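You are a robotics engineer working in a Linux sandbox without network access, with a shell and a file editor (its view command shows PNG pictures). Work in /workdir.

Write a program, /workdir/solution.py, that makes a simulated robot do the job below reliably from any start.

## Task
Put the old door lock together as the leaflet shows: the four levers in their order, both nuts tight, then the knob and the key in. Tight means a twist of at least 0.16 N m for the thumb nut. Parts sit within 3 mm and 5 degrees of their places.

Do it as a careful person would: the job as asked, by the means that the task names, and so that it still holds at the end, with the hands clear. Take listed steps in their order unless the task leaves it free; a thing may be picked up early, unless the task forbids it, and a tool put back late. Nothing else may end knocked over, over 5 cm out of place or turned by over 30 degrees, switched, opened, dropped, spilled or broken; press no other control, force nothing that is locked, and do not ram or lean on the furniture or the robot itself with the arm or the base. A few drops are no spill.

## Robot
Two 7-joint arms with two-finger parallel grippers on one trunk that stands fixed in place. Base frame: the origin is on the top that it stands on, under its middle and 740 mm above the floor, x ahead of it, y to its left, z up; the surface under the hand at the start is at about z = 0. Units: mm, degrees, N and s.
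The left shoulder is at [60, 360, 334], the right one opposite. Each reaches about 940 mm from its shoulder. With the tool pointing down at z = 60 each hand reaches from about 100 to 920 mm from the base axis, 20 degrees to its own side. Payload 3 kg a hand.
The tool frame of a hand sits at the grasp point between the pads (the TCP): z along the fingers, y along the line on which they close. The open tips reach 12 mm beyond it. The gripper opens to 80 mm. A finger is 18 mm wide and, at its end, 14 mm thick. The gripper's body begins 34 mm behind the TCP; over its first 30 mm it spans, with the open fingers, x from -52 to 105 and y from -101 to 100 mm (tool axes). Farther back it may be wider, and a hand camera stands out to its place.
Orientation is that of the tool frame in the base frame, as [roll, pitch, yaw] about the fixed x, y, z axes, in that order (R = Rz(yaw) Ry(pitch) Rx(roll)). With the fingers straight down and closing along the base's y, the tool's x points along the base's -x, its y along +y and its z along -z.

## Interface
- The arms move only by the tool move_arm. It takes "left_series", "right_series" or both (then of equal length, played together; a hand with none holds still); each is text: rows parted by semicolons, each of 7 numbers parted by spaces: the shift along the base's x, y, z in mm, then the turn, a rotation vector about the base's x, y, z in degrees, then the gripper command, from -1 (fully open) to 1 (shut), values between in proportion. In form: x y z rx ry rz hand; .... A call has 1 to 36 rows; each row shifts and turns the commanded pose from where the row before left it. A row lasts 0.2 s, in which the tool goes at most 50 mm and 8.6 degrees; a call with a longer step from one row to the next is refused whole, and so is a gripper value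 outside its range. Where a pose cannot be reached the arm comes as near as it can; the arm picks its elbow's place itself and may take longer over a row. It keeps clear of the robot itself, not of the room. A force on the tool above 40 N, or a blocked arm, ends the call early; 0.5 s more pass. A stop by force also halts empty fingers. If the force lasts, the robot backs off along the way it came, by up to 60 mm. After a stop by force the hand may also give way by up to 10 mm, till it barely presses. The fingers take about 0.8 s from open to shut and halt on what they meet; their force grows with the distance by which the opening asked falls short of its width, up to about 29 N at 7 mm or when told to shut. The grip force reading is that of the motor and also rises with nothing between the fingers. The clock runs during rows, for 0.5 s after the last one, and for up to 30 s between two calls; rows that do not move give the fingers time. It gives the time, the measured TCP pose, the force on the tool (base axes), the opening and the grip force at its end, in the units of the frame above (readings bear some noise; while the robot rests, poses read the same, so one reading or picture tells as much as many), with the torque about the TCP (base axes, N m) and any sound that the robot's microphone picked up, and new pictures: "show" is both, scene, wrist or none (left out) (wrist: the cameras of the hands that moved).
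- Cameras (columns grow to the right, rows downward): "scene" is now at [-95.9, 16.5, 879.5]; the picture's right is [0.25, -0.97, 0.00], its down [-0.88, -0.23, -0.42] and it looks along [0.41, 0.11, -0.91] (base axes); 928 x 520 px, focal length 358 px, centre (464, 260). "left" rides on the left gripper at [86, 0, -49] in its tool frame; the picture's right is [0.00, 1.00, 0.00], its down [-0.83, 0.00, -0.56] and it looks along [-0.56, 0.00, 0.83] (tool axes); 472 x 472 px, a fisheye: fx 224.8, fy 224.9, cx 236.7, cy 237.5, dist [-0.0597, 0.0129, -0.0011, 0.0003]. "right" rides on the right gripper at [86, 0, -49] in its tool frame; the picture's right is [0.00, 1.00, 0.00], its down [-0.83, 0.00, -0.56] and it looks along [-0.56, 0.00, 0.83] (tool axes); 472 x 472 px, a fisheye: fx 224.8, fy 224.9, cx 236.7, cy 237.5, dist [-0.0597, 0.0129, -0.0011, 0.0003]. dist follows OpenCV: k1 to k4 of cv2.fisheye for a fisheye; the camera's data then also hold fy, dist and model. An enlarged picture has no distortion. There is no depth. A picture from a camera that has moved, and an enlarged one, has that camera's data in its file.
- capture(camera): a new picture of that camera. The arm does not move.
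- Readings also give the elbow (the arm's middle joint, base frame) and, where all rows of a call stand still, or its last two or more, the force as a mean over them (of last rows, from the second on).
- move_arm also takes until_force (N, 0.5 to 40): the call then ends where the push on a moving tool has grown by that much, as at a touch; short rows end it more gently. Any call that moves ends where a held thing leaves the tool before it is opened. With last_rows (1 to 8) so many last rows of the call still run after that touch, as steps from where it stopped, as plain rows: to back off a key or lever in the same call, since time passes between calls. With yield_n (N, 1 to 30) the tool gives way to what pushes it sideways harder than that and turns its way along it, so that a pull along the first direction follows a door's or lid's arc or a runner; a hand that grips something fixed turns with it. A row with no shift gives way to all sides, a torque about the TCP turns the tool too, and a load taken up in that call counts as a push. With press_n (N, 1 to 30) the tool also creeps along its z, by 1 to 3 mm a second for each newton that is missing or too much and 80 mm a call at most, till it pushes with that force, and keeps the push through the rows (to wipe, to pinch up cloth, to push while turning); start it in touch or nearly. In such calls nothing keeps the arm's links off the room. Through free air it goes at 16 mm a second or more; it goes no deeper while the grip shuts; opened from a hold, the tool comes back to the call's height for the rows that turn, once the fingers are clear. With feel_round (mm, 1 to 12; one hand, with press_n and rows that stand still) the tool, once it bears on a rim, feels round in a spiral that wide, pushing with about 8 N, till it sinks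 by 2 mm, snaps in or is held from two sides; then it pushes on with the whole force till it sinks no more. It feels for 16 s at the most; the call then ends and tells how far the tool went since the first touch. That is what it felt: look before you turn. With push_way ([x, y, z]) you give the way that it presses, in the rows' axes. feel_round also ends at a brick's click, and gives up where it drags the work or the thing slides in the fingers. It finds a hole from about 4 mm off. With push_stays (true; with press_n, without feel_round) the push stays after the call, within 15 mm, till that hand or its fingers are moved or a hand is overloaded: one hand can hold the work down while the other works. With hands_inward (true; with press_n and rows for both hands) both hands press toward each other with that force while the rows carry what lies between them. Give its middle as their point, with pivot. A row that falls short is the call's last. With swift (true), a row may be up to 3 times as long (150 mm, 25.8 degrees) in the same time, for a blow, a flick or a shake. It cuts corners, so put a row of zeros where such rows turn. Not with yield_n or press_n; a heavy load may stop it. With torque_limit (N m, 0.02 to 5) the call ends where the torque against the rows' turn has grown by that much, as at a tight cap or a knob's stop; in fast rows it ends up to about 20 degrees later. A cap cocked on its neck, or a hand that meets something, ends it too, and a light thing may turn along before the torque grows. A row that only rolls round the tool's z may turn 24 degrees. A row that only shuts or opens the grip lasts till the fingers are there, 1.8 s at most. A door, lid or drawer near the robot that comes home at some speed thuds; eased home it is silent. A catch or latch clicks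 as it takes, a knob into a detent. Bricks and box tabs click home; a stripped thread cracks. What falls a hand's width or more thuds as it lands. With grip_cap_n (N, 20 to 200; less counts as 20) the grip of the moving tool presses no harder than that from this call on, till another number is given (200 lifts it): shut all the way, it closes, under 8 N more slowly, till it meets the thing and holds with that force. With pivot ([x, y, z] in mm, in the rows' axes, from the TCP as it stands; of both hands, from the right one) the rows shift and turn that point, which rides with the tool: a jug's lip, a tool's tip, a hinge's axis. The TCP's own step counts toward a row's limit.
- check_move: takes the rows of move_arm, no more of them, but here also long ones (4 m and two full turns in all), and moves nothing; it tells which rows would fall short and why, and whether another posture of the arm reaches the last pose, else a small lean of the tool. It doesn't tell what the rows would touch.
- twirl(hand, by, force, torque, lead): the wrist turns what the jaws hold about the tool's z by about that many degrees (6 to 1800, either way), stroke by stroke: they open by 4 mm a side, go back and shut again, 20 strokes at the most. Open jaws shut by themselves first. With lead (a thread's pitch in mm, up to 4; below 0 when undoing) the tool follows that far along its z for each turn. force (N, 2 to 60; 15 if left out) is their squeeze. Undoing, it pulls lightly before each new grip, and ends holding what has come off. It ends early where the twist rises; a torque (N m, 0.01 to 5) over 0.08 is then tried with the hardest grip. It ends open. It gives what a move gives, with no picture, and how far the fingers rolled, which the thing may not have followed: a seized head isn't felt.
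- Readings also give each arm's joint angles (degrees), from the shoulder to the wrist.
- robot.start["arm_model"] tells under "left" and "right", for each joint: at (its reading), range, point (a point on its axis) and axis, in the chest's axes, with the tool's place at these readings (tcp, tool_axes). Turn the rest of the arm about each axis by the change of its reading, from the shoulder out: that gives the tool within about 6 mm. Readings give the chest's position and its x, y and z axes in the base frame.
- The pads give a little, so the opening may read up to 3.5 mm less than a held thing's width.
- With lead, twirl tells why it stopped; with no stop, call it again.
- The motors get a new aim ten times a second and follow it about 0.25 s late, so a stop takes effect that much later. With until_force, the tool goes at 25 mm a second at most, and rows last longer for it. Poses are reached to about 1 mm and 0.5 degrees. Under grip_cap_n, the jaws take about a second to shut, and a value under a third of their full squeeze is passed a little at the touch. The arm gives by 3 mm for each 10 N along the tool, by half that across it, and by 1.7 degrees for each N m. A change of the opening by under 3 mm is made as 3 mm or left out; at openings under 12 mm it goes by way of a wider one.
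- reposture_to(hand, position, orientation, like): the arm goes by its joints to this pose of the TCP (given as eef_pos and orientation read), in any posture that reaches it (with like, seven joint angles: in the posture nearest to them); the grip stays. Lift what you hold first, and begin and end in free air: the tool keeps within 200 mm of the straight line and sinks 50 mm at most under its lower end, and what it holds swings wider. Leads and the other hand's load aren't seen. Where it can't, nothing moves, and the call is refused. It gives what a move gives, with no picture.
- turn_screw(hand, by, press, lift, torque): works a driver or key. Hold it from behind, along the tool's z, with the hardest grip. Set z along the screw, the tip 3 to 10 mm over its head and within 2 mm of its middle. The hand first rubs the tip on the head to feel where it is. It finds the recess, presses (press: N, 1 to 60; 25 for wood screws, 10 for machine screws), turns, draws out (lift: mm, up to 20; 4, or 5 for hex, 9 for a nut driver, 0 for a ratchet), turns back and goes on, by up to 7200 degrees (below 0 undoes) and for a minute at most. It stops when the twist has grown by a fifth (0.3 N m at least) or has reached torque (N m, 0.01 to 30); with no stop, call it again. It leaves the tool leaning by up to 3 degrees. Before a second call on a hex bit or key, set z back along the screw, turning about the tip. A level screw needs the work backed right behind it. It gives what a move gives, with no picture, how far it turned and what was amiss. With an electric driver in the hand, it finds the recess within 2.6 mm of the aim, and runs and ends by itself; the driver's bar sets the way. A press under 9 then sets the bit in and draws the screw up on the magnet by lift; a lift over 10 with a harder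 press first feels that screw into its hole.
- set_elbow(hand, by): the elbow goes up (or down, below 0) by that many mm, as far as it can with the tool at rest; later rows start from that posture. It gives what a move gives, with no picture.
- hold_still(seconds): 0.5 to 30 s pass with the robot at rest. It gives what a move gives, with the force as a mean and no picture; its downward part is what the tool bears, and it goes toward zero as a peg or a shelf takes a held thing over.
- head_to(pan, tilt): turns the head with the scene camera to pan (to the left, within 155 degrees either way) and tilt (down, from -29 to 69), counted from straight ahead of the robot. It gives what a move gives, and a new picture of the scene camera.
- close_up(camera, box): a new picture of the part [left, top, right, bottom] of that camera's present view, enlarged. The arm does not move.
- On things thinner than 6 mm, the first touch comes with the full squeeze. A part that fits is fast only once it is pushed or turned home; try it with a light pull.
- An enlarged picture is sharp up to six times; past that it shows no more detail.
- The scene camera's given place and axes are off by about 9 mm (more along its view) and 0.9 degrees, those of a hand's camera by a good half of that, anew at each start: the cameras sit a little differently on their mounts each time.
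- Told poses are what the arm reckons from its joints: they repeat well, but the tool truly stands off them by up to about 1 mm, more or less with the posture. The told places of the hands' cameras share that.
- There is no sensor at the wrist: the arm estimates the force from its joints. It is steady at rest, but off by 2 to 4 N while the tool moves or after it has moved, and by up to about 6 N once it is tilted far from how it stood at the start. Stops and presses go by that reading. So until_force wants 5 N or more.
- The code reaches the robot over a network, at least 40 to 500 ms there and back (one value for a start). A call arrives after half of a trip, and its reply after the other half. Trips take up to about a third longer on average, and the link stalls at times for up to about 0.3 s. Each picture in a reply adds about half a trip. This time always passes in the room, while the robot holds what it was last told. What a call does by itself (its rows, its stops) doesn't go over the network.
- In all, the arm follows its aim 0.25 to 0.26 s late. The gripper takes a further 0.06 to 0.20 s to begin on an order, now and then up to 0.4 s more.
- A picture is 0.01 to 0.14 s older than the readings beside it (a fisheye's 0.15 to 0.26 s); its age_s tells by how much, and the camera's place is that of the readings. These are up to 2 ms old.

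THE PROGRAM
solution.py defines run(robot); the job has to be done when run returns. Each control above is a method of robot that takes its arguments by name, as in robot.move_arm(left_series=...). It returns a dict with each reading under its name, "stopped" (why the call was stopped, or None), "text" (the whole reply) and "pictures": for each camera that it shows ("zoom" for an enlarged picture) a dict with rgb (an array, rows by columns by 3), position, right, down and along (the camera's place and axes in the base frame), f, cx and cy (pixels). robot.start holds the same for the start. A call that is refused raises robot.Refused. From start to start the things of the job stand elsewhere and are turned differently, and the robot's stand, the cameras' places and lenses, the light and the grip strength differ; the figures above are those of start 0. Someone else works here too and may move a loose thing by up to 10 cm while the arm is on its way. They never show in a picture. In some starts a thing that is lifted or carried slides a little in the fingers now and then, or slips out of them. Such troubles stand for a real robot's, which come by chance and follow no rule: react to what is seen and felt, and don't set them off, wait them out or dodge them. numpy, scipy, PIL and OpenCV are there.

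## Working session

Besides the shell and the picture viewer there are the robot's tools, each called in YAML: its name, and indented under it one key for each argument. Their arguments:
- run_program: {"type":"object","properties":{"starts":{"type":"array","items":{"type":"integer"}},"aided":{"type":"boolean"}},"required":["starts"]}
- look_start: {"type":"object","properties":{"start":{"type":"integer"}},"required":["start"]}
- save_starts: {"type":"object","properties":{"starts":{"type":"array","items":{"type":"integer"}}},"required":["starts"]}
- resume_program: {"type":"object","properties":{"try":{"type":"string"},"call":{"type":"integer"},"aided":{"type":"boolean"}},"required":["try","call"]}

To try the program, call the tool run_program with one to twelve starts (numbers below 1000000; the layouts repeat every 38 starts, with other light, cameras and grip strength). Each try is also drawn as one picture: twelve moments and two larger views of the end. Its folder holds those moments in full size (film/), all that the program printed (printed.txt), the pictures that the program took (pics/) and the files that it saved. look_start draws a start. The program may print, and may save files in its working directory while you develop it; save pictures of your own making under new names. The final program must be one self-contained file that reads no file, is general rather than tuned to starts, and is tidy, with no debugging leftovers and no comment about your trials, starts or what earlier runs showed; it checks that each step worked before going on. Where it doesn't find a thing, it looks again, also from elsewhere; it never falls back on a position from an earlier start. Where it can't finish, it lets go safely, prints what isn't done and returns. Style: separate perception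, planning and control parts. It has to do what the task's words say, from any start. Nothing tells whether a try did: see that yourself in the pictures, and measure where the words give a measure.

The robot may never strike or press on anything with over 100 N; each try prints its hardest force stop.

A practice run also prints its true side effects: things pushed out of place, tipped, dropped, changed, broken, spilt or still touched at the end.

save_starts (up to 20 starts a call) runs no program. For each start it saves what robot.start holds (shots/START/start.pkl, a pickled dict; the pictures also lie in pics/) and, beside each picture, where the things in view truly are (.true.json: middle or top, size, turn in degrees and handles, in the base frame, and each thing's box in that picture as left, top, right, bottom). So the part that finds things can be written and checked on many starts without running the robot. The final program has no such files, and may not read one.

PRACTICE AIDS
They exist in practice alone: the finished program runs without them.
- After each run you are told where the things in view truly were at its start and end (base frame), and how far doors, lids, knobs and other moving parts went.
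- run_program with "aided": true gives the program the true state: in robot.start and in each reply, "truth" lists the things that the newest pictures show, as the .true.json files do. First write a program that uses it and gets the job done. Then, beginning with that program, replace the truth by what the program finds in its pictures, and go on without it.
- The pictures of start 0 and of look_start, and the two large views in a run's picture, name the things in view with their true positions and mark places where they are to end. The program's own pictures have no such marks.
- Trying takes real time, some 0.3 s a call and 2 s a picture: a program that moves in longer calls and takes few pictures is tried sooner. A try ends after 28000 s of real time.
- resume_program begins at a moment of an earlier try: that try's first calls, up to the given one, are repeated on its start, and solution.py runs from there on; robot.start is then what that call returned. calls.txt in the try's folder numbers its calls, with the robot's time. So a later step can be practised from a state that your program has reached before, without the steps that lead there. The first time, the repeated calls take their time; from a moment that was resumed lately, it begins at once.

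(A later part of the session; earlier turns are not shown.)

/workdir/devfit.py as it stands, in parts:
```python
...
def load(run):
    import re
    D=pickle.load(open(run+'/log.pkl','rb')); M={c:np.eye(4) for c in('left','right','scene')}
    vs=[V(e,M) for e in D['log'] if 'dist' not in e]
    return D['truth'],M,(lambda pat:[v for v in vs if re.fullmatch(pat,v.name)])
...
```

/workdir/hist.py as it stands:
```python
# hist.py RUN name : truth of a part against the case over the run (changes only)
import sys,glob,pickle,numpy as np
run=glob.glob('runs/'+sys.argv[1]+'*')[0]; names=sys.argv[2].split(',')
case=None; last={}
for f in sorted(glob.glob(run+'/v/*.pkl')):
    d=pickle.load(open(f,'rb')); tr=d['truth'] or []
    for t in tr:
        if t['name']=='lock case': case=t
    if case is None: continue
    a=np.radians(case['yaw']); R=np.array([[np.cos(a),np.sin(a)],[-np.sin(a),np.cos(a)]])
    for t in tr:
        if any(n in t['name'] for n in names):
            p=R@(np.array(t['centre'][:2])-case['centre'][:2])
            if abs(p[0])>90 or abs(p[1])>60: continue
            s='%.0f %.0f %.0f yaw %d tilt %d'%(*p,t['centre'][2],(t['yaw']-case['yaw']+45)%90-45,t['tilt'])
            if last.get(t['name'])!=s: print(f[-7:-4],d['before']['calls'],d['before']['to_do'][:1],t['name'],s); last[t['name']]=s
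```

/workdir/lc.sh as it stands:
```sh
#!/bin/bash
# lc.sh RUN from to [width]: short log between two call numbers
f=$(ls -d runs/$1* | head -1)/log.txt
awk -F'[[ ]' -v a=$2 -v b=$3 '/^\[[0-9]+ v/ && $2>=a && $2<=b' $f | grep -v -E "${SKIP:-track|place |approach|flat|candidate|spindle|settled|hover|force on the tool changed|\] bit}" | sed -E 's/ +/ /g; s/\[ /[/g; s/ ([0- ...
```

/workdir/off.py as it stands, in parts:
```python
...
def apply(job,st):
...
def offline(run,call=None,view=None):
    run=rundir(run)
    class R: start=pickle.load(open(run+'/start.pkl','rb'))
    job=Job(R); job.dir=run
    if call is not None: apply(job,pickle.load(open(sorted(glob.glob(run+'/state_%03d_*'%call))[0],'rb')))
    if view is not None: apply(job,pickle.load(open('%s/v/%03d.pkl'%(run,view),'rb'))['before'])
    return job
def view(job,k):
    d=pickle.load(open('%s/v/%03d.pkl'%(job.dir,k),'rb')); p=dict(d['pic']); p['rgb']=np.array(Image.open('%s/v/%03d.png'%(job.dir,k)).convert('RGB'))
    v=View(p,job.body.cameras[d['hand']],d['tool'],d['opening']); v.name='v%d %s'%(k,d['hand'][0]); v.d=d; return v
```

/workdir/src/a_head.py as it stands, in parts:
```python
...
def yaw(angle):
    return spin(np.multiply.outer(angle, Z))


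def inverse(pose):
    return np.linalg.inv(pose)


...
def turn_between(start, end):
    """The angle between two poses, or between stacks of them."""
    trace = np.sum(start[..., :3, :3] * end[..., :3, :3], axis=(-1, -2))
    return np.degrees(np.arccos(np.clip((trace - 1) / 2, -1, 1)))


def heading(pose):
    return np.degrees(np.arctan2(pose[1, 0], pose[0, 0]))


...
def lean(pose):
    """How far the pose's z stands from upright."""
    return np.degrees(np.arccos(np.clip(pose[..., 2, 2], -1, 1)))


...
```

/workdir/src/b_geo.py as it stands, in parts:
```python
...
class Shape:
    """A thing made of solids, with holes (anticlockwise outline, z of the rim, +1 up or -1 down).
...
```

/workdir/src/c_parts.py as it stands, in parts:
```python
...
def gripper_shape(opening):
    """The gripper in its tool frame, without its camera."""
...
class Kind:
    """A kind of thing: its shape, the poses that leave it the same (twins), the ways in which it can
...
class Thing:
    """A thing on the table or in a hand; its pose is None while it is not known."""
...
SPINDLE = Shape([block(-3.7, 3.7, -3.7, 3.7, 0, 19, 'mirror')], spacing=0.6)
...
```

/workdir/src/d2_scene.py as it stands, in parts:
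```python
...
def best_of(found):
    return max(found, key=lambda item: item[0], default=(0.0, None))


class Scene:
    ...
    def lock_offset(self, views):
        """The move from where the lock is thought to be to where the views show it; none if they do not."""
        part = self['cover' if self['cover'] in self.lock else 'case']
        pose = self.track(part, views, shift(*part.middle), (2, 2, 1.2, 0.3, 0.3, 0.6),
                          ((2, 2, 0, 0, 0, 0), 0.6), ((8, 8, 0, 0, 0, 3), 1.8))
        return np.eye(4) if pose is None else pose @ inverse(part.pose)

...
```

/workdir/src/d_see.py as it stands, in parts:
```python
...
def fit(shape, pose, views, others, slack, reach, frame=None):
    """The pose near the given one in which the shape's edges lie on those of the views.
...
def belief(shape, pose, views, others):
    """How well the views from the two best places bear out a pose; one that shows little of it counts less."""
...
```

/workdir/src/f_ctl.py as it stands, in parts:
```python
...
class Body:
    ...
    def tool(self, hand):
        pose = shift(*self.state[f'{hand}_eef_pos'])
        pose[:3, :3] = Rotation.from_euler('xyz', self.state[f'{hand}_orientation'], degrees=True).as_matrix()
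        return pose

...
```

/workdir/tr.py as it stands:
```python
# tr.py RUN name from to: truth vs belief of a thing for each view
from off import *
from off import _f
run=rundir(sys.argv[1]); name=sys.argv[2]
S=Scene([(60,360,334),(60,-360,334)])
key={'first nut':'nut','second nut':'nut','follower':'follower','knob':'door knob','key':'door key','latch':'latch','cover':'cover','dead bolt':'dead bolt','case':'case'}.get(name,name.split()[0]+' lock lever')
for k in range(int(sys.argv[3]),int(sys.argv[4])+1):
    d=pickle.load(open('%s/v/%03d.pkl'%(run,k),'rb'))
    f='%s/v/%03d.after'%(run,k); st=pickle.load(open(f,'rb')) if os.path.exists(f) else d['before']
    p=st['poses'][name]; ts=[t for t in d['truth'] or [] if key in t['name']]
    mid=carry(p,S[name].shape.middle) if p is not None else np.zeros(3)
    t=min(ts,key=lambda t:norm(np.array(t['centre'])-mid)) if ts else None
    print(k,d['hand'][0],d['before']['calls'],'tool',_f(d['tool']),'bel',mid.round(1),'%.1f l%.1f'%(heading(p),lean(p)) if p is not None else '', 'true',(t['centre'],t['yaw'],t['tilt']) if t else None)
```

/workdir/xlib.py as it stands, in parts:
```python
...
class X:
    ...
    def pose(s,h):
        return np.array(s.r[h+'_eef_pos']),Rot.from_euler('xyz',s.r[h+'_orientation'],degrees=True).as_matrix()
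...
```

```bash
cd /workdir && sed -n 1,330p src/d_see.py
```

```text
# ---------------------------------------------------------------------------------------------
# Perception
# ---------------------------------------------------------------------------------------------

class Camera:
    """A hand's fisheye camera, with the correction that its told place needs."""
    WIDEST = 1.25

    def __init__(self, hand, picture, tool):
        self.hand = hand
        self.told = inverse(tool) @ posed(picture['position'], [picture[axis] for axis in ('right', 'down', 'along')])
        self.correction = np.eye(4)
        self.matrix = np.array([[picture['f'], 0, picture['cx']], [0, picture['fy'], picture['cy']], [0, 0, 1.0]])
        self.bend = np.array(picture['dist'], float)

    @property
    def mount(self):
        return self.told @ self.correction

    def box(self, tool, points, margin):
        """The part of the fisheye picture whose enlargement shows the points and a margin round them."""
        seen = carry(inverse(tool @ self.mount), points)
        depth = np.maximum(seen[:, 2:], 20)
        low, high = ((seen[:, :2] - margin) / depth).min(0), ((seen[:, :2] + margin) / depth).max(0)
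        low, high = np.clip([low, high], -self.WIDEST, self.WIDEST)
        half = max((high - low).max() / 2, 0.16)
        middle = np.clip((low + high) / 2, half - self.WIDEST, self.WIDEST - half)
        wanted = np.concatenate([middle - half, middle + half])

        def miss(box):
            corners = cv2.fisheye.undistortPoints(rectangle(*box[[0, 2, 1, 3]])[None], self.matrix, self.bend)[0]
            return np.concatenate([corners.min(0), corners.max(0)]) - wanted

        first = cv2.fisheye.distortPoints(wanted.reshape(1, 2, 2), self.matrix, self.bend).ravel()
        return [int(round(value)) for value in least_squares(miss, first).x]


def tints(rgb, blur):
    """How bright, how yellow and how ruddy each pixel is."""
    red, green, blue = np.moveaxis(np.log(cv2.GaussianBlur(rgb.astype(np.float32), (0, 0), blur) + 4), -1, 0)
    return green, green - blue, red - green - 0.3 * (green - blue)


def likeness(rgb):
    """For each material, how much each pixel looks like it, from 0 to 255."""
    bright, yellow, ruddy = tints(rgb, 0.7)
    grey, golden, copper = 1 - soft_step(yellow, 0.17, 0.3), soft_step(yellow, 0.48, 0.68), soft_step(ruddy, 0.22, 0.35)
    wood = (1 - grey) * (1 - golden) * (1 - copper)
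    light = bright - np.median(bright[wood > 0.5] if np.mean(wood > 0.5) > 0.05 else bright)
    maps = {'brass': golden * (1 - copper), 'copper': copper, 'wood': wood, 'paper': grey,
            'steel': grey * soft_step(light, -0.75, -0.45), 'white': grey * soft_step(light, -0.45, -0.15),
            'black': grey * soft_step(light, -0.3, -0.6), 'hole': soft_step(light, -0.6, -1.0),
            'iron': soft_step(yellow, 0.22, 0.08) * soft_step(light, 0.1, -0.2),
            'mirror': np.maximum(grey, 0.6 * (1 - copper))}
    return {material: (255 * alike).astype(np.uint8) for material, alike in maps.items()}


class View:
    """An enlarged picture, with the pose and the opening of the gripper that took it.

    The camera's place is reckoned from the tool's, which is told more exactly."""
    DIRECTIONS = 8

    def __init__(self, picture, camera, tool, opening):
        self.camera, self.tool, self.blinds = camera, tool, [(gripper_shape(round(opening)), tool)]
        self.focal = picture['f']
        self.centre = np.array([picture['cx'], picture['cy']]) - 0.5
        self.rgb = np.asarray(picture['rgb'])
        self.size = np.array(self.rgb.shape[1::-1])
        self.lab = cv2.GaussianBlur(cv2.cvtColor(self.rgb.astype(np.float32) / 255, cv2.COLOR_RGB2Lab), (0, 0), 0.8)
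        self.faint = 0.6 + np.median(norm(np.diff(self.lab, axis=0)))
        self._spread_edges = {}

    @property
    def pose(self):
        return self.tool @ self.camera.mount

    @property
    def eye(self):
        return self.pose[:3, 3]

    def project(self, points):
        """The pixels of points and their depths."""
        seen = carry(inverse(self.pose), points)
        depth = np.maximum(seen[..., 2], 1.0)
        return self.centre + self.focal * seen[..., :2] / depth[..., None], depth

    def inside(self, pixels):
        return np.all((pixels > 3) & (pixels < self.size - 4), -1)

    def shows(self, points, others):
        """Which points lie in the picture, hidden neither by the gripper nor by other things."""
        shown = self.inside(self.project(points)[0])
        for shape, pose in self.blinds + [(thing.shape, thing.pose) for thing in others]:
            local, eye = carry(inverse(pose), points), carry(inverse(pose), self.eye)
            near = shown & (norm(np.cross(unit(local - eye), shape.middle - eye)) < shape.radius)
            if near.any():
                shown[near] = ~shape.hides(local[near], eye)
        return shown

    def open_pixels(self, others):
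        """An image that is 255 where the picture shows the table's plane and nothing hides it."""
        pixels = lattice(np.arange(self.size[1] // 4), np.arange(self.size[0] // 4))[:, ::-1] * 4 + 1.5
        rays = raised((pixels - self.centre) / self.focal, 1) @ self.pose[:3, :3].T
        shown = self.shows(self.eye - rays * self.eye[2] / np.minimum(rays[:, 2:], -0.05), others)
        return cv2.resize(255 * shown.astype(np.uint8).reshape(self.size[::-1] // 4), tuple(self.size))

    def look_up(self, image, pixels, *layers):
        column, row = np.moveaxis(np.clip(np.round(pixels), 0, self.size - 1).astype(int), -1, 0)
        return image[(*layers, row, column)] / 255

    def colours(self):
        return likeness(self.rgb)

    def edges(self):
        """For each direction, how clearly an edge runs that way through each pixel."""
        down, right = np.gradient(self.lab, axis=(0, 1))
        difference, product = np.sum(right ** 2 - down ** 2, -1), np.sum(right * down, -1)
        power = np.hypot(difference, 2 * product)
        along = np.arctan2(2 * product, difference) / 2 + np.pi / 2
        clear = 255 * power / (power + (1.6 * self.faint) ** 2)
        return [(clear * np.cos(along - k * np.pi / self.DIRECTIONS) ** 16).astype(np.uint8)
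                for k in range(self.DIRECTIONS)]

    def edges_within(self, spread):
        """The same for edges that run within some pixels of each pixel. The last two answers are kept."""
        if spread not in self._spread_edges:
            disc = cv2.getStructuringElement(cv2.MORPH_ELLIPSE, (2 * spread + 1,) * 2)
            maps = np.array([cv2.blur(cv2.dilate(layer, disc), (spread | 1,) * 2) for layer in self.edges])
            self._spread_edges = dict([*self._spread_edges.items(), (spread, maps)][-2:])
        return self._spread_edges[spread]


Edges = namedtuple('Edges', 'points normals offsets weights shares pixel')


def shown_edges(view, shape, pose, others):
    seen, _ = shape.edges_seen(carry(inverse(pose), view.eye))
    return seen[view.shows(carry(pose, shape.points[seen]), others)]


def find_edges(view, shape, pose, seen, reach):
    """For the shape's edge points, how far along their normals (base frame) the picture's edges lie."""
    points, tangents = carry(pose, shape.points[seen]), shape.tangents[seen] @ pose[:3, :3].T
    pixels, depth = view.project(points)
    normals = np.cross(unit(points - view.eye), tangents)
    shares, normals = shape.shares[seen] * norm(normals), unit(normals)
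    along = unit(view.project(points + 0.1 * tangents)[0] - pixels)
    across = along[:, ::-1] * [-1, 1]
    scale = np.sum((view.project(points + 0.1 * normals)[0] - pixels) * across, 1) / 0.1
    scale = np.where(np.abs(scale) < 1e-3, 1e-3, scale)
    width = max(reach * np.median(np.abs(scale)), 2.0)
    steps = np.arange(-np.ceil(width) - 1.5, np.ceil(width) + 1.6, 0.5)
    profile = 0
    for aside in (-2, 0, 2):
        grid = ((pixels + aside * along)[:, None] + steps[:, None] * across[:, None]).astype(np.float32)
        profile += cv2.remap(view.lab, grid[..., 0], grid[..., 1], cv2.INTER_LINEAR,
                             borderMode=cv2.BORDER_REPLICATE) / 3
    slope, steps = norm(profile[:, 2:] - profile[:, :-2]), steps[2:-2]
    before, here, after = slope[:, :-2], slope[:, 1:-1], slope[:, 2:]
    appeal = (here > before) * (here >= after) * here / (here + 2 * view.faint) * np.exp(-(steps / width) ** 2)
    best = np.arange(len(seen)), appeal.argmax(1)
    before, here, after, found = before[best], here[best], after[best], appeal[best] > 0
    offsets = steps[best[1]] + found * 0.25 * (before - after) / np.minimum(before - 2 * here + after, -1e-6)
    weights = found * here ** 2 / (here ** 2 + view.faint ** 2)
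    return Edges(points, normals, offsets / scale, weights, shares, np.median(depth) / view.focal)


def fit(shape, pose, views, others, slack, reach, frame=None):
    """The pose near the given one in which the shape's edges lie on those of the views.

    slack tells how far it may have shifted along and turned about the axes of a frame (if none is
    given, those of the base at the shape's middle); reach is how far off its edges may lie."""
    if frame is None:
        frame = shift(*carry(pose, shape.middle))
    start, step = inverse(frame) @ pose, np.zeros(6)
    reaches = [*np.geomspace(max(reach, 0.6), 0.6, 3 + int(2 * np.log(1 + reach))), 0.5]
    for count, reach in enumerate(reaches):
        if count % 3 == 0:
            sights = [(view, shown_edges(view, shape, pose, others)) for view in views]
        moved = frame @ nudged(np.eye(4), step)
        stiffness = np.diag(1 / np.square(slack))
        pull = -stiffness @ step
        for view, seen in sights:
            if len(seen) > 5:
                edges = find_edges(view, shape, pose, seen, reach)
                doubt = 0.1 + 0.3 * edges.pixel
                weights = edges.weights * edges.shares / (1 + (edges.offsets / (0.3 * reach + doubt / 2)) ** 2) ** 2
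                weights *= min(1, 60 / edges.shares.sum()) / doubt ** 2
                torque = np.radians(np.cross(edges.points - moved[:3, 3], edges.normals))
                rates = np.hstack([edges.normals @ frame[:3, :3], torque @ frame[:3, :3]])
                stiffness += rates.T @ (rates * weights[:, None])
                pull += rates.T @ (edges.offsets * weights)
        step += np.linalg.solve(stiffness, pull)
        pose = frame @ nudged(np.eye(4), step) @ start
    return pose


def matches(edges):
    """For each edge point, how clearly the picture has an edge just there."""
    return edges.weights * np.exp(-(edges.offsets / (0.3 + edges.pixel)) ** 2)


def evidence(shape, pose, views, others):
    """How much of a shape's edges the views bear out, less what they speak against."""
    sights = [(view, shown_edges(view, shape, pose, others)) for view in views]
    found = [find_edges(view, shape, pose, seen, 0.6) for view, seen in sights if len(seen) > 5]
    return sum(edges.shares @ (matches(edges) - 0.45) for edges in found)


def merit(edges, colours):
    return edges * (0.25 + 0.75 * colours)


def support(shape, pose, view, others):
    """How well a view bears out a pose, from 0 to 1, and which share of the shape it shows."""
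    eye = carry(inverse(pose), view.eye)
    seen, skin = shown_edges(view, shape, pose, others), shape.skin_seen(eye)
    if len(seen) < 8 or not len(skin):
        return 0.0, 0.0
    edges = find_edges(view, shape, pose, seen, 0.6)
    points = carry(pose, shape.skin[skin])
    shown = view.shows(points, others)
    pixels, materials = view.project(points[shown])[0], shape.skin_materials[skin][shown]
    colours = sum(view.look_up(view.colours[material], pixels[materials == material]).sum()
                  for material in set(materials))
    return merit(np.average(matches(edges), weights=edges.shares), colours / max(shown.sum(), 1)), shown.mean()


@functools.lru_cache(maxsize=4096)
def samples_seen(shape, offset):
    """48 edge points and a few points on the faces that show from an eye so far off the shape's middle."""
    eye = shape.middle + offset
    seen, _ = shape.edges_seen(eye)
    lengths = np.cumsum(shape.shares[seen] * norm(np.cross(unit(shape.points[seen] - eye), shape.tangents[seen])))
    return seen[np.searchsorted(lengths, (np.arange(48) + 0.5) / 48 * lengths[-1])], thinned(shape.skin_seen(eye), 32)


def rough_ratings(shape, poses, view, blur):
    """A quick rating of many poses, which forgives `blur` mm."""
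    if len(poses) > 6000:
        return np.concatenate([rough_ratings(shape, half, view, blur) for half in np.array_split(poses, 2)])
    middles = carry(poses, shape.middle)
    pixels, depth = view.project(middles)
    ratings = np.zeros((len(poses), 2))
    within = np.flatnonzero(view.inside(pixels))
    if not len(within):
        return ratings[:, 0]
    maps = view.edges_within(max(1, round(blur * view.focal / np.median(depth[within]))))
    eyes = np.einsum('nji,nj->ni', poses[within, :3, :3], view.eye - middles[within])
    aspects = np.round(3 * unit(eyes)).astype(int) @ [1, 8, 64]
    grain = 2 ** np.round(np.log2(np.median(depth[within]) / 4))
    for aspect in np.unique(aspects):
        group = within[aspects == aspect]
        seen, skin = samples_seen(shape, tuple(np.round(eyes[aspects == aspect].mean(0) / grain) * grain))
        points = np.concatenate([shape.points[seen], shape.points[seen] + shape.tangents[seen], shape.skin[skin]])
        on_edge, ahead, on_skin = np.split(view.project(carry(poses[group], points))[0], [48, 96], axis=1)
        run = ahead - on_edge
        layers = np.round(np.arctan2(run[..., 1], run[..., 0]) / np.pi * view.DIRECTIONS).astype(int) % view.DIRECTIONS
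        ratings[group, 0] = np.where(view.inside(on_edge), view.look_up(maps, on_edge, layers), 0.3).mean(1)
        for material in set(shape.skin_materials[skin]):
            spots = on_skin[:, shape.skin_materials[skin] == material]
            alike = np.where(view.inside(spots), view.look_up(view.colours[material], spots), 0.5)
            ratings[group, 1] += alike.sum(1) / len(skin)
    return merit(*ratings.T)


def belief(shape, pose, views, others):
    """How well the views from the two best places bear out a pose; one that shows little of it counts less."""
    scores = {}
    for view in views:
        score, shown = support(shape, pose, view, others)
        if shown > 0.25:
            place = tuple(np.round(view.tool[:3, 3]))
            scores[place] = max(scores.get(place, 0), score * soft_step(shown, -0.2, 0.6))
    return np.mean(sorted(scores.values())[-2:]) if scores else 0.0


def sunk_into(shape, pose, others):
    """Whether a shape in this pose would be deep in the table or in other things."""
    points = carry(pose, thinned(shape.skin - 1.2 * shape.skin_normals, 60))
    inside = points[:, 2] < -4
    for thing in others:
        inside |= thing.shape.distance(carry(inverse(thing.pose), points)) < -0.5
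    return inside.mean() > 0.2


def variants(pose, frame, steps):
    """The pose after each of some steps (shift and turn) that are given in a frame."""
    return frame @ shift(*steps[:, :3].T) @ spin(steps[:, 3:]) @ inverse(frame) @ pose


def distinct(shape, poses, ratings, count, apart):
    """The best rated poses, leaving out those that lie close to a better one."""
    order = np.argsort(-ratings)[:3000]
    marks = carry(poses[order], thinned(shape.corners, 8))
    chosen, left = [], np.arange(len(order))
    while len(left) and len(chosen) < count:
        chosen.append(order[left[0]])
        left = left[norm(marks[left] - marks[left[0]]).max(1) > apart]
    return chosen


def telling_points(shape, rest):
    """A few points on top of a lying shape whose colours set it off from wood, the most telling first."""
    skin = shape.skin_seen(carry(inverse(rest), 1000 * Z))
    skin = skin[shape.skin_materials[skin] != 'wood']
    if not len(skin):
        return []
    points, materials = carry(rest, shape.skin[skin]), shape.skin_materials[skin]
    main = 'brass' if np.mean(materials == 'brass') > 0.2 else max(set(materials), key=list(materials).count)
    chosen = [np.argmin(norm(points - points[materials == main].mean(0)) + 1000 * (materials != main))]
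    middles = 0.85 * points + 0.15 * points.mean(0)
    while len(chosen) < 7:
        chosen.append(norm(points[:, None] - points[chosen]).min(1).argmax())
    chosen[1:] = [norm(points - middles[k]).argmin() for k in chosen[1:]]
    return [(points[k], materials[k]) for k in chosen]


def guesses(kind, view, others, area, rests, step):
    """Poses within an area (x0, x1, y0, y1) in which the view shows the kind's colours."""
    cells = lattice(np.arange(*area[:2], step), np.arange(*area[2:], step), [0])
    angles = np.linspace(0, kind.period, int(np.radians(kind.period) * kind.shape.radius / step) + 1, endpoint=False)
    turns = np.array([yaw(angle) for angle in angles])
    found, likelihoods = [], []
    for rest in rests:
        marks = telling_points(kind.shape, rest) or [(carry(rest, kind.shape.middle), 'wood')]
        anchor, material = marks[0]
```

```bash
cd /workdir && cat > kn2.py <<'EOF'
from off import *
import sys
log=lambda *a: None
import off; off.log=log
for run in sorted(r for g in sys.argv[1:] for r in glob.glob('runs/'+g+'*')):
    fs=sorted(glob.glob(run+'/v/*.pkl')); ds=[pickle.load(open(f,'rb')) for f in fs]
    for k in range(len(ds)-2):
        d=ds[k]; L=d['before']['loads']
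        if not (d['hand'] in L and L[d['hand']][0]=='knob' and ds[k+1]['before']['calls']==d['before']['calls']+1 and ds[k+1]['hand']==d['hand']): continue
        t=[t for t in ds[k+1]['truth'] or [] if 'knob' in t['name']]
        if not t: continue
        job=offline(run,view=k); s=job.scene; h=d['hand']
        side=ds[k+2]['hand']!=h and h in ds[k+2]['before']['loads']
        apply(job,pickle.load(open(fs[k+2 if side else k+1][:-3]+'after','rb')))
        own=[view(job,k),view(job,k+1)]; th=s['knob']; pose=th.pose
        if turn_between(own[0].tool,job.body.tool(h))>1: continue
        sv=[view(job,k+2)] if side else []
        for v in sv:
            v.blinds.append((gripper_shape(48), own[0].tool)); v.tool=inverse(s.lock_offset([v]))@v.tool
        head=Thing('head', Kind(Shape(th.shape.solids[1:]))); head.pose=pose
        out=[]
        for vs in [own]+([sv,own+sv] if sv else []):
            fits=[fit(SPINDLE, pose @ yaw(a), vs, [head], (0.7, 0.7, 0.7, 0.3, 0.3, 8), 1.0, pose) for a in range(-40,50,10)]
            b,p=best_of([(belief(SPINDLE,f,vs,[head]),f) for f in fits])
            out.append('%5.1f (%.2f)'%((heading(p)-t[0]['yaw']+45)%90-45,b))
        print(run[5:],k,'z%.0f slant %.0f'%(pose[2,3],180-lean(own[0].tool)),*out,flush=True)
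EOF
OPENBLAS_NUM_THREADS=1 python3 kn2.py 041_start3 041_start5 041_start6 041_start8 042_start10 042_start11 042_start13 042_start14 042_start15 047 2>&1 | tail -50
```

```text
041_start3 212 z85 slant 1   0.5 (0.50)  -1.4 (0.58)   1.9 (0.46)
041_start3 215 z48 slant 1   0.8 (0.41)
041_start30 196 z85 slant 15   0.6 (0.61)
041_start30 198 z46 slant 17   1.0 (0.59)
041_start5 196 z74 slant 24   0.4 (0.68)
041_start5 203 z86 slant 16  -0.5 (0.80)
041_start5 205 z45 slant 18   0.2 (0.68)
041_start6 192 z84 slant 2   0.6 (0.51)   0.3 (0.79)   2.2 (0.61)
041_start6 195 z46 slant 1   0.7 (0.45)   0.8 (0.66)  -0.7 (0.54)
041_start8 171 z70 slant 44 -39.3 (0.00)
041_start8 178 z87 slant 0  -0.4 (0.46)
041_start8 180 z45 slant 1  -0.4 (0.44)
042_start10 182 z87 slant 1   0.0 (0.54)   0.5 (0.60)  -1.9 (0.50)
042_start10 185 z45 slant 4  -0.7 (0.47)   0.7 (0.41)  -1.0 (0.43)
042_start11 225 z85 slant 16  -0.4 (0.77)  29.4 (0.25)   9.7 (0.49)
042_start11 228 z46 slant 13   0.2 (0.61)   1.0 (0.53)   6.9 (0.51)
042_start13 186 z86 slant 15   0.2 (0.51)
042_start13 188 z44 slant 14   0.4 (0.52)
042_start14 169 z70 slant 29   0.1 (0.75)
042_start14 176 z84 slant 1   1.4 (0.61)   0.8 (0.64)   3.5 (0.59)
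042_start14 179 z46 slant 0   0.1 (0.53)   0.9 (0.51)   3.8 (0.44)
042_start15 181 z88 slant 1  -0.4 (0.38)  -0.4 (0.63)  -0.3 (0.47)
042_start15 184 z88 slant 1  -0.3 (0.40)
042_start15 186 z45 slant 0   0.1 (0.40)
047_start12 72 z86 slant 0   0.9 (0.59)   0.2 (0.85)   0.7 (0.65)
047_start12 75 z46 slant 0   0.7 (0.48)   0.3 (0.50)   0.5 (0.49)
```

```bash
cd /workdir && grep -h socket runs/04[5-7]*/log.txt | cut -c1-200; python3 hist.py 047 follower; ./lc.sh 042_start11 198 245 190 | head -70
```

```text
[420 v1 535s] socket 0.49 [-3.48 -0.43 -0.11 -0.15 -0.53 -5.05] <-0.4 3.3 -0.1 | -0.4 0.1 -5.1>
[422 v2 540s] socket 0.58 [ 0.31 -0.18  0.02 -0.53  0.42  0.92] <-0.4 -0.2 0.0 | 0.4 0.5 0.9>
[420 v1 893s] socket 0.54 [-3.58 -0.36 -0.11 -0.14 -0.46 -5.53] <-0.4 3.5 -0.1 | -0.4 0.1 -5.5>
[565 v50 1569s] socket 1.02 [ 0.67  0.83  0.05 -0.05 -0.03  0.  ] <0.8 -0.7 0.1 | -0.0 0.1 0.0>
[600 v60 1975s] socket 1.02 [ 0.67  0.79  0.08 -0.09  0.05 -0.63] <0.8 -0.7 0.1 | 0.1 0.1 -0.6>
000 420 ['second nut'] brass follower 40 -2 28 yaw -5 tilt 12
005 438 ['first nut'] brass follower 40 -2 28 yaw -8 tilt 13
014 474 ['cover'] brass follower 41 1 27 yaw -8 tilt 0
032 513 ['cover'] brass follower 40 -0 79 yaw -8 tilt 0
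033 515 ['cover'] brass follower 39 -1 91 yaw -1 tilt 0
035 518 ['cover'] brass follower 40 -1 38 yaw 0 tilt 0
037 529 ['cover'] brass follower 40 -1 27 yaw 0 tilt 0
047 562 ['cover'] brass follower 40 -0 27 yaw 0 tilt 0
067 636 ['second nut'] brass follower 40 -0 27 yaw -1 tilt 0
078 671 ['knob'] brass follower 40 -1 27 yaw -1 tilt 0
[201 v77] TROUBLE the steel lever is no longer where it was 
[205 v79] refine steel lever 0.49 <184.6 -877.9 24.4 | -5.5 -0.6 0.5> [0.49 0.42
[213 v83] refine steel lever 0.50 <18.9 -859.1 13.7 | 8.9 2 -0.9> [0.5 0.49
[213 v83] sits? steel lever [-310.38 -677.74 -6.89 0.21 -0.39 90.1 ]
[213 v83] plan steel lever seat right <4.1 0 11 | 180 -15 0> 2.16 4.42
[217 v85] TROUBLE the steel lever is no longer where it was 
[222 v87] refine steel lever 0.54 <43.2 -870.7 2.6 | -1.4 0.1 0> [0.54 0.52
[222 v87] chosen <41.1 -899.4 27.3 | 30.1 -17.1 3> 35.45 34.20
[222 v87] sits? steel lever [-288.1 -718.23 5.21 11.69 -37.31 94.57]
[222 v87] plan steel lever seat right <5.9 -0 12.1 | 180 30 0> 5.55 12.08
[224 v88] TROUBLE the steel lever is no longer where it was 
[229 v90] refine steel lever 0.51 <62.1 -884.5 34.4 | -19.1 10.9 -178> [0.51 0.47
[229 v90] chosen <23.4 -884 47.3 | 4.1 -8.4 -178.6> 22.53 16.70
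[229 v90] sits? steel lever [-305.39 -702.06 25.34 -10.18 3. -87.88]
[229 v90] plan steel lever seat right <4.1 0 11 | 180 -15 0> 2.97 5.23
[232 v91] TROUBLE the steel lever is no longer where it was 
[236 v93] refine steel lever 0.53 <-32.4 -941.8 15.2 | 5.8 21.9 -16.7> [0.53 0.48
[236 v93] chosen <-19.4 -901.4 30 | -2.4 1.3 -0.5> 21.62 19.78
[236 v93] sits? steel lever [-348.31 -719.53 8.1 -0.69 2.51 89.67]
[236 v93] plan steel lever seat right <0 0 9.2 | 180 0 180> 0.50 6.46
[241 v95] TROUBLE the steel lever is no longer where it was 
```

```bash
cd /workdir && grep -n "steel lever\|table\|=====" runs/042_start11/log.txt | cut -c1-170 | head -60; python3 tr.py 042_start11 "steel" 0 110 | head
```

```text
1:[29 v20 30s] table (np.int64(-60), np.int64(780), np.int64(-850), np.int64(510))
9:[67 v32 126s] ===== calibrated (467 MB)
26:[93 v42 300s] candidate steel lever 0.63 <210.8 -843.5 23.8 | -1.4 1.2 -2.5>
27:[99 v44 324s] refine steel lever 0.49 <168.0 -858.6 0.3 | -1.8 0.2 0.2> [0.49 0.48 0.47 0.46 0.43 0.43]
28:[99 v44 324s] candidate steel lever 0.62 <213.2 -839.5 31.5 | 7.1 6.8 -2.9>
29:[99 v44 324s] candidate steel lever 0.61 <206.8 -847.7 17.9 | 0.2 4.0 -3.9>
30:[99 v44 359s] candidate steel lever 0.60 <208.8 -849.6 16.0 | 5.5 -12.0 174.4>
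31:[99 v44 359s] candidate steel lever 0.58 <208.1 -851.5 12.9 | 2.7 -11.7 176.3>
32:[99 v44 359s] candidate steel lever 0.57 <183.4 -844.3 25.3 | -4.8 17.8 -13.2>
33:[103 v46 379s] refine steel lever 0.53 <142.1 -859.6 -1.8 | 0.7 0.5 -0.3> [0.53 0.51 0.48 0.47 0.46 0.44]
55:[135 v58 482s] ===== explored (639 MB)
56:[135 v58 482s] ===== dead bolt (639 MB)
73:[160 v65 513s] ===== hover dead bolt (639 MB)
78:[165 v67 519s] ===== brass lever (639 MB)
94:[191 v74 558s] ===== hover brass lever (639 MB)
100:[196 v76 564s] ===== steel lever (639 MB)
101:[196 v76 564s] sits? steel lever [-163.73 -669.24   21.88   -2.      2.88  -91.18]
102:[196 v76 565s] plan steel lever seat right <4.1 0.0 11.0 | 180.0 -15.0 0.0> 2.34 4.61 [-63.32  25.41 -11.69 130.91 -22.6   32.46 -52.88] [ 33.53  11.84  -1.61 160.23 
103:[201 v77 574s] track steel lever 0.11 [-4.06 -3.96  0.04 -0.06  0.01  2.98]
104:[201 v77 574s] TROUBLE the steel lever is no longer where it was 
105:[205 v79 583s] refine steel lever 0.49 <184.6 -877.9 24.4 | -5.5 -0.6 0.5> [0.49 0.42 0.42 0.42 0.41 0.4 ]
106:[209 v81 591s] candidate steel lever 0.53 <39.5 -862.7 46.4 | 9.9 -12.3 4.7>
107:[213 v83 600s] refine steel lever 0.50 <18.9 -859.1 13.7 | 8.9 2.0 -0.9> [0.5  0.49 0.46 0.46 0.44 0.43]
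109:[213 v83 600s] sits? steel lever [-310.38 -677.74   -6.89    0.21   -0.39   90.1 ]
110:[213 v83 600s] plan steel lever seat right <4.1 0.0 11.0 | 180.0 -15.0 0.0> 2.16 4.42 [-109.48   29.02   12.99  132.63   22.82   22.67   60.75] [ 33.53  11.84  -1.61 
111:[215 v84 603s] track steel lever 0.45 [-0.    0.17  0.   -0.   -0.   -0.4 ]
113:[217 v85 605s] track steel lever 0.38 [-3.95 -3.85 -0.    0.   -0.    2.45]
114:[217 v85 605s] TROUBLE the steel lever is no longer where it was 
115:[222 v87 613s] refine steel lever 0.54 <43.2 -870.7 2.6 | -1.4 0.1 0.0> [0.54 0.52 0.51 0.47 0.47 0.46]
117:[222 v87 613s] sits? steel lever [-288.1  -718.23    5.21   11.69  -37.31   94.57]
118:[222 v87 614s] plan steel lever seat right <5.9 -0.0 12.1 | 180.0 30.0 0.0> 5.55 12.08 [-80.16  40.23  -7.66 104.56 -11.4   62.41  85.14] [   1.97   13.4    26.85  15
119:[224 v88 618s] track steel lever 0.21 [ 3.88 -4.01 -0.06 -0.09  0.18 -0.03]
120:[224 v88 618s] TROUBLE the steel lever is no longer where it was 
121:[229 v90 627s] refine steel lever 0.51 <62.1 -884.5 34.4 | -19.1 10.9 -178.0> [0.51 0.47 0.46 0.45 0.45 0.44]
123:[229 v90 628s] sits? steel lever [-305.39 -702.06   25.34  -10.18    3.    -87.88]
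124:[229 v90 629s] plan steel lever seat right <4.1 0.0 11.0 | 180.0 -15.0 0.0> 2.97 5.23 [-70.27  27.01 -21.17 131.74 -37.99  22.93 -54.89] [ 33.53  11.84  -1.61 160.23 
125:[232 v91 635s] track steel lever 0.36 [-1.97 -0.27 -0.28 -0.   -0.36 -2.09]
126:[232 v91 635s] TROUBLE the steel lever is no longer where it was 
127:[236 v93 646s] refine steel lever 0.53 <-32.4 -941.8 15.2 | 5.8 21.9 -16.7> [0.53 0.48 0.47 0.46 0.45 0.43]
129:[236 v93 646s] sits? steel lever [-348.31 -719.53    8.1    -0.69    2.51   89.67]
130:[236 v93 647s] plan steel lever seat right <0.0 0.0 9.2 | 180.0 0.0 180.0> 0.50 6.46 [-97.28  29.88  -0.95 128.06  -1.35  19.5  -96.32] [ 35.45  12.49   0.6  166.74  
131:[239 v94 652s] track steel lever 0.51 [-2.   -1.78  0.29  0.21 -0.35  0.51]
133:[241 v95 654s] track steel lever 0.30 [-2.46  1.99  0.42 -0.    0.54 -0.12]
134:[241 v95 654s] TROUBLE the steel lever is no longer where it was 
135:[246 v97 664s] refine steel lever 0.38 <-28.1 -886.0 26.6 | -1.5 -0.4 179.9> [0.38 0.37 0.37 0.35 0.33 0.32]
136:[250 v99 672s] candidate steel lever 0.56 <-99.7 -1030.4 -1.2 | -12.7 0.8 -1.4>
137:[255 v101 682s] refine steel lever 0.48 <-99.8 -1012.7 1.6 | 0.9 0.4 -0.1> [0.48 0.46 0.41 0.41 0.41 0.41]
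138:[255 v101 682s] candidate steel lever 0.56 <-64.4 -962.1 20.1 | -14.1 -0.9 -180.0>
139:[259 v103 691s] refine steel lever 0.37 <-78.4 -962.5 60.1 | 18.4 -6.4 1.3> [0.37 0.37 0.36 0.36 0.35 0.32]
140:[259 v103 691s] candidate steel lever 0.55 <-100.0 -1030.5 -1.4 | -10.4 1.2 -2.2>
141:[259 v103 695s] candidate steel lever 0.52 <-58.5 -961.2 24.0 | -8.7 -2.8 178.2>
142:[259 v103 695s] candidate steel lever 0.52 <-97.4 -1045.0 12.1 | -27.1 -1.5 172.3>
143:[259 v103 695s] candidate steel lever 0.49 <-52.1 -872.1 45.6 | 15.2 4.0 0.4>
144:[263 v105 705s] refine steel lever 0.41 <-40.3 -893.4 25.5 | 6.3 3.7 -1.8> [0.41 0.4  0.39 0.38 0.38 0.37]
145:[289 v125 739s] candidate steel lever 0.89 <287.4 72.9 13.0 | -2.0 0.0 5.3>
146:[293 v127 754s] refine steel lever 0.84 <289.2 72.8 15.3 | -0.9 -0.2 5.3> [0.84 0.84 0.83 0.78 0.68 0.66]
148:[293 v127 754s] sits? steel lever [-39.8  254.84  -6.89   0.23  -0.38  95.55]
149:[293 v127 755s] plan steel lever seat left <0.0 0.0 9.2 | 180.0 0.0 180.0> 1.80 3.82 [ 51.42  17.74  -0.01 158.94  -0.02   3.31  56.79] [ 63.34  37.3    0.22 113.18  
150:[299 v128 764s] track steel lever 0.89 [-1.41  0.09  0.01  0.   -0.   -0.15]
152:[301 v129 766s] track steel lever 0.88 [ 0.05  0.11  0.01  0.   -0.01 -0.04]Traceback (most recent call last):
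  File "/workdir/tr.py", line 10, in <module>
    p=st['poses'][name]; ts=[t for t in d['truth'] or [] if key in t['name']]
      ~~~~~~~~~~~^^^^^^
KeyError: 'steel'
```

```bash
cd /workdir && sed -n 330,540p src/d_see.py
```

```text
        anchor, material = marks[0]
        pixels = view.project(cells + anchor * Z)[0]
        spots = cells[view.inside(pixels) & (view.look_up(view.colours[material], pixels) > 0.65)]
        spots = spots[view.shows(spots + (anchor[2] + 2) * Z, others)]
        turned = turns if np.allclose(rest[2, 2], 1) else np.concatenate(
            [yaw(angle) @ turns for angle in range(0, 360, kind.period)])
        turned = turned @ shift(*-anchor[:2]) @ rest
        likely = np.zeros((len(spots), len(turned)))
        for point, material in marks:
            pixels = view.project(spots[:, None] + carry(turned @ inverse(rest), point))[0]
            likely += np.where(view.inside(pixels), view.look_up(view.colours[material], pixels), 0.5) / len(marks)
        spot, turn = np.nonzero(likely > 0.5)
        best = np.argsort(-likely[spot, turn])[:40000]
        poses = turned[turn[best]]
        poses[:, :3, 3] += spots[spot[best]]
        found.append(poses)
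        likelihoods.append(likely[spot[best], turn[best]])
    return np.concatenate(found)[np.argsort(-np.concatenate(likelihoods))[:40000]]


def polished(kind, pose, view, views, others, step):
    """The poses that a guess from one view leads to, when it is made to fit that view and then all views."""
    shape = kind.shape
    fine = np.linspace(-0.8, 0.8, 5) * step
    poses = variants(pose, shift(*carry(pose, shape.middle)),
                     lattice(fine, fine, [0], [0], [0], np.degrees(fine / shape.radius)))
    pose = poses[rough_ratings(shape, poses, view, step / 3).argmax()]
    if kind.loose:
        sight = unit(view.eye - carry(pose, shape.middle))
        poses = np.array([shift(*sight * by) @ pose for by in np.arange(-20, 36, 1.5) / max(sight[2], 0.5)])
        poses = poses[carry(poses, shape.corners)[..., 2].min(1) > -3]
        pose = poses[sum(rough_ratings(shape, poses, other, step / 3) for other in views).argmax()]
    poses = [pose]
    if kind.leans:
        frame = shift(*carry(pose, shape.middle)) @ yaw(heading(pose))
        tilted = np.concatenate([shift(*sight * by) @ variants(pose, frame, lattice(
            [0], [0], [0], range(-30, 31, 10), range(-20, 21, 4), [0])) for by in range(-12, 13, 3)])
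        poses.append(tilted[sum(rough_ratings(shape, tilted, other, step / 3) for other in views).argmax()])
    return [fit(shape, pose, views, others, kind.slack, step) for pose in poses]


def search(kind, views, others, area, rests, count=5):
    """The poses that a thing of this kind most likely has, as (belief, pose)."""
    step = np.clip(kind.shape.radius / 13, 2.5, 12)
    poses, ratings, sources = [], [], []
    for view in views:
        guessed = guesses(kind, view, others, area, shift(z=kind.height) @ np.array(rests), step)
        rated = rough_ratings(kind.shape, guessed, view, 0.6 * step)
        for k in distinct(kind.shape, guessed, rated, 2 * count, 3 * step):
            if not sunk_into(kind.shape, guessed[k], others):
                poses.append(guessed[k])
                ratings.append(rated[k])
                sources.append(view)
    found = []
    for k in distinct(kind.shape, np.array(poses), np.array(ratings), count, 2 * step) if poses else ():
        near = [view for view in views
                if view is sources[k] or view.inside(view.project(carry(poses[k], kind.shape.middle))[0])]
        found += [(belief(kind.shape, pose, near, others), pose)
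                  for pose in polished(kind, poses[k], sources[k], near, others, step)
                  if not sunk_into(kind.shape, pose, others)]
    return found


class Relief:
    """How high the table and the things on it reach round an area."""
    CELL = 3.0

    def __init__(self, things, area):
        self.corner = np.array(area[::2]) - 100.0
        self.size = ((np.array(area[1::2]) + 100 - self.corner) / self.CELL).astype(int)
        heights = np.zeros(self.size, np.float32)
        for thing in things:
            points = carry(thing.pose, thing.shape.cloud)
            points = points[points[:, 2] < 70]
            np.maximum.at(heights, self._cells(points), points[:, 2])
        self.most, self.least = cv2.dilate(heights, np.ones((5, 5))), cv2.erode(heights, np.ones((5, 5)))

    def _cells(self, points):
        return tuple(np.moveaxis(np.clip((points[..., :2] - self.corner) // self.CELL, 0, self.size - 1).astype(int), -1, 0))

    def misfit(self, shape, poses):
        """How far a shape in each pose would float, or be sunk in."""
        points = carry(poses, np.concatenate([thinned(shape.corners, 16), thinned(shape.cloud, 24)]))
        cells, heights = self._cells(points), points[..., 2]
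        return np.maximum((heights - self.most[cells]).min(1), (self.least[cells] - heights).max(1)).clip(0)


def search_fallen(kind, views, others, area):
    """The same for a thing that may lie any way up, on or against anything."""
    shape, relief, random = kind.shape, Relief(others, area), np.random.default_rng(0)
    step, seeds = np.clip(shape.radius / 10, 3, 7), []
    for view, height in itertools.product(views, np.arange(0, relief.most.max() + 6, 12)):
        for rests in np.array_split(kind.tumbles, len(kind.tumbles) // 12 + 1):
            poses = guesses(kind, view, others, area, shift(z=height) @ rests, step)
            poses = poses[relief.misfit(shape, poses) < 7][:12000]
            seeds.append(poses[distinct(shape, poses, rough_ratings(shape, poses, view, 0.7 * step), 40, 2 * step)])
    poses = np.concatenate(seeds) if seeds else []
    for count, spread in ((1200, 1.0), (400, 0.8), (200, 0.6), (100, 0.4), (50, 0.3), (25, 0.2)) if len(poses) else ():
        def rated(poses):
            ratings = np.sort([rough_ratings(shape, poses, view, 0.7 * step * spread) for view in views], 0)
            return ratings[-2:].mean(0) - 0.02 * relief.misfit(shape, poses)

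        poses = poses[distinct(shape, poses, rated(poses), count, 2 * step * spread)]
        steps = random.normal(size=(24000 // count, 6)) * spread * [step, step, 5, 10, 10, 10]
        steps[0] = 0
        tried = np.array([variants(pose, shift(*carry(pose, shape.middle)), steps) for pose in poses])
        poses = tried[np.arange(len(poses)), rated(tried.reshape(-1, 4, 4)).reshape(len(poses), -1).argmax(1)]
    fits = [fit(shape, pose, views, others, kind.slack, 2) for pose in poses[:14]]
    return [(belief(shape, pose, views, others) - 0.02 * relief.misfit(shape, pose[None])[0], pose)
            for pose in fits if not sunk_into(shape, pose, others)]


def best_fit(shape, pose, views, others, frame, slack, steps, blur):
    """The best of fits that start from the pose itself and from its most promising variants."""
    poses = variants(pose, frame, steps)
    ratings = sum(rough_ratings(shape, poses, view, blur) for view in views)
    starts = [(pose, 1.0, 1.04)] + [(poses[k], 1.5 * blur, 1.0) for k in distinct(shape, poses, ratings, 2, 2 * blur)]
    fits = [(fit(shape, start, views, others, slack, reach, frame), favour) for start, reach, favour in starts]
    return max(((favour * belief(shape, pose, views, others), pose) for pose, favour in fits), key=lambda item: item[0])


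def table_extent(views, others):
    """The rectangle (x0, x1, y0, y1) round the table top: where the views show the tint of the wood ahead."""
    xs, ys = np.arange(-200, 1000, 10), np.arange(-1000, 1001, 10)
    cells = lattice(xs, ys, [0])
    ahead = np.all(np.abs(cells[:, :2] - [300, 0]) < [200, 400], 1)
    alike, seen = np.zeros((2, len(cells)))
    for view in views:
        pixels, shown = view.project(cells)[0], view.shows(cells, others)
        tint = 255 * view.look_up(np.dstack(tints(view.rgb, 2)[1:]), pixels)
        sample = shown & ahead & (view.look_up(view.colours['wood'], pixels) > 0.5)
        if sample.sum() > 300:
            alike += shown & (norm(tint - np.median(tint[sample], 0)) < 0.11)
            seen += shown
    gain = ((alike - 0.25 * seen) / np.maximum(seen, 1)).reshape(len(xs), len(ys))

    def best_run(values):
        sums = np.concatenate([[0], np.cumsum(values)])
        return slice(*np.unravel_index(np.triu(sums - sums[:, None]).argmax(), (len(sums),) * 2))

    columns = best_run(gain[(xs > 100) & (xs < 500)].sum(0))
    rows = best_run(gain[:, columns].sum(1))
    return (*xs[rows][[0, -1]], *ys[columns][[0, -1]])


def find_leaflet(views, area, others):
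    """The leaflet's pose, by where paper borders on wood along its front sheet; and how clearly it does."""
    foot = [(x, 0, 0, -1) for x in np.linspace(-195, 195, 12)]
    sides = [(side * 210, up, side, 0) for side in (1, -1) for up in np.linspace(20, 130, 6)]
    border = np.array(foot + sides)
    pose, ranges = yaw(-90), [np.arange(*area[:2], 20), np.arange(*area[2:], 20), range(-40, 41, 5)]
    for gap in (16, 7, 3):
        poses = np.array([yaw(angle) @ shift(*-pose[:3, 3]) @ pose for angle in ranges[2]])
        places = pose[:3, 3] + lattice(*ranges[:2], [0])
        contrast, seen = np.zeros((2, len(places), len(poses), len(border)), np.float32)
        for view in views:
            paper, wood = view.colours['paper'], view.colours['wood']
            shown = view.open_pixels(others)
            for k, turned in enumerate(poses):
                inner, outer = (view.project(places[:, None] + carry(turned @ LEAFLET_FACE, raised(
                    border[:, :2] + side * gap * border[:, 2:], 0)))[0] for side in (-1, 1))
                both = view.look_up(shown, inner) * view.look_up(shown, outer)
                contrast[:, k] += both * view.look_up(paper, inner) * view.look_up(wood, outer)
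                seen[:, k] += both
        ratings = (contrast / (seen + 0.3)).mean(-1)
        place, turn = np.unravel_index(ratings.argmax(), ratings.shape)
        pose = shift(*places[place]) @ poses[turn]
        ranges = [np.linspace(-1.5, 1.5, 9) * gap] * 2 + [np.linspace(-0.4, 0.4, 9) * gap]
    return min(2 * ratings.max(), 1), pose


def find_pads(view):
    """Where a view shows its own hand's shut pads, in the camera's frame; or None."""
    view.blinds, span = [], np.linspace(-5, 5, 11)
    score, pose = best_fit(SHUT_PADS, view.tool, [view], [], view.tool, (3, 3, 3, 0.3, 0.3, 0.3),
                           lattice(span, span, span, [0], [0], [0]), 0.8)
    log('pads', score, step_between(np.eye(4), inverse(view.tool) @ pose))  #dev
    return carry(inverse(view.pose), pose[:3, 3]) if score > 0.55 else None


def calibrate(cameras, sightings, pose, pads):
    """Corrects the cameras' mounts so that their sightings (view, pose) of a level thing agree,
    and so that each sees its hand's pads where they are."""
    relative = [(view, inverse(view.pose) @ seen) for view, seen in sightings]

    def unpack(values):
        thing, *mounts = values.reshape(-1, 6)
        return nudged(pose, thing), {camera: nudged(np.eye(4), mount) for camera, mount in zip(cameras, mounts)}

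    def misfit(values):
        thing, corrections = unpack(values)
        mounts = {camera: camera.told @ correction for camera, correction in corrections.items()}
        misses = [step_between(thing, view.tool @ mounts[view.camera] @ seen) / [0.3, 0.3, 0.4, 0.15, 0.2, 0.12]
                  for view, seen in relative]
        misses += [carry(mounts[camera], seen) / [0.3, 0.08, 0.3]
                   for camera, seen in zip(cameras, pads) if seen is not None]
        slack = [30, 30, 0.3, 0.1, 0.1, 5] + [6, 6, 6, 0.7, 0.7, 0.7] * len(cameras)
        return np.concatenate([*misses, values / slack])

    pose, corrections = unpack(least_squares(misfit, np.zeros(6 + 6 * len(cameras)), loss='soft_l1').x)
    for camera, correction in corrections.items():
        camera.correction = correction
    return pose
```

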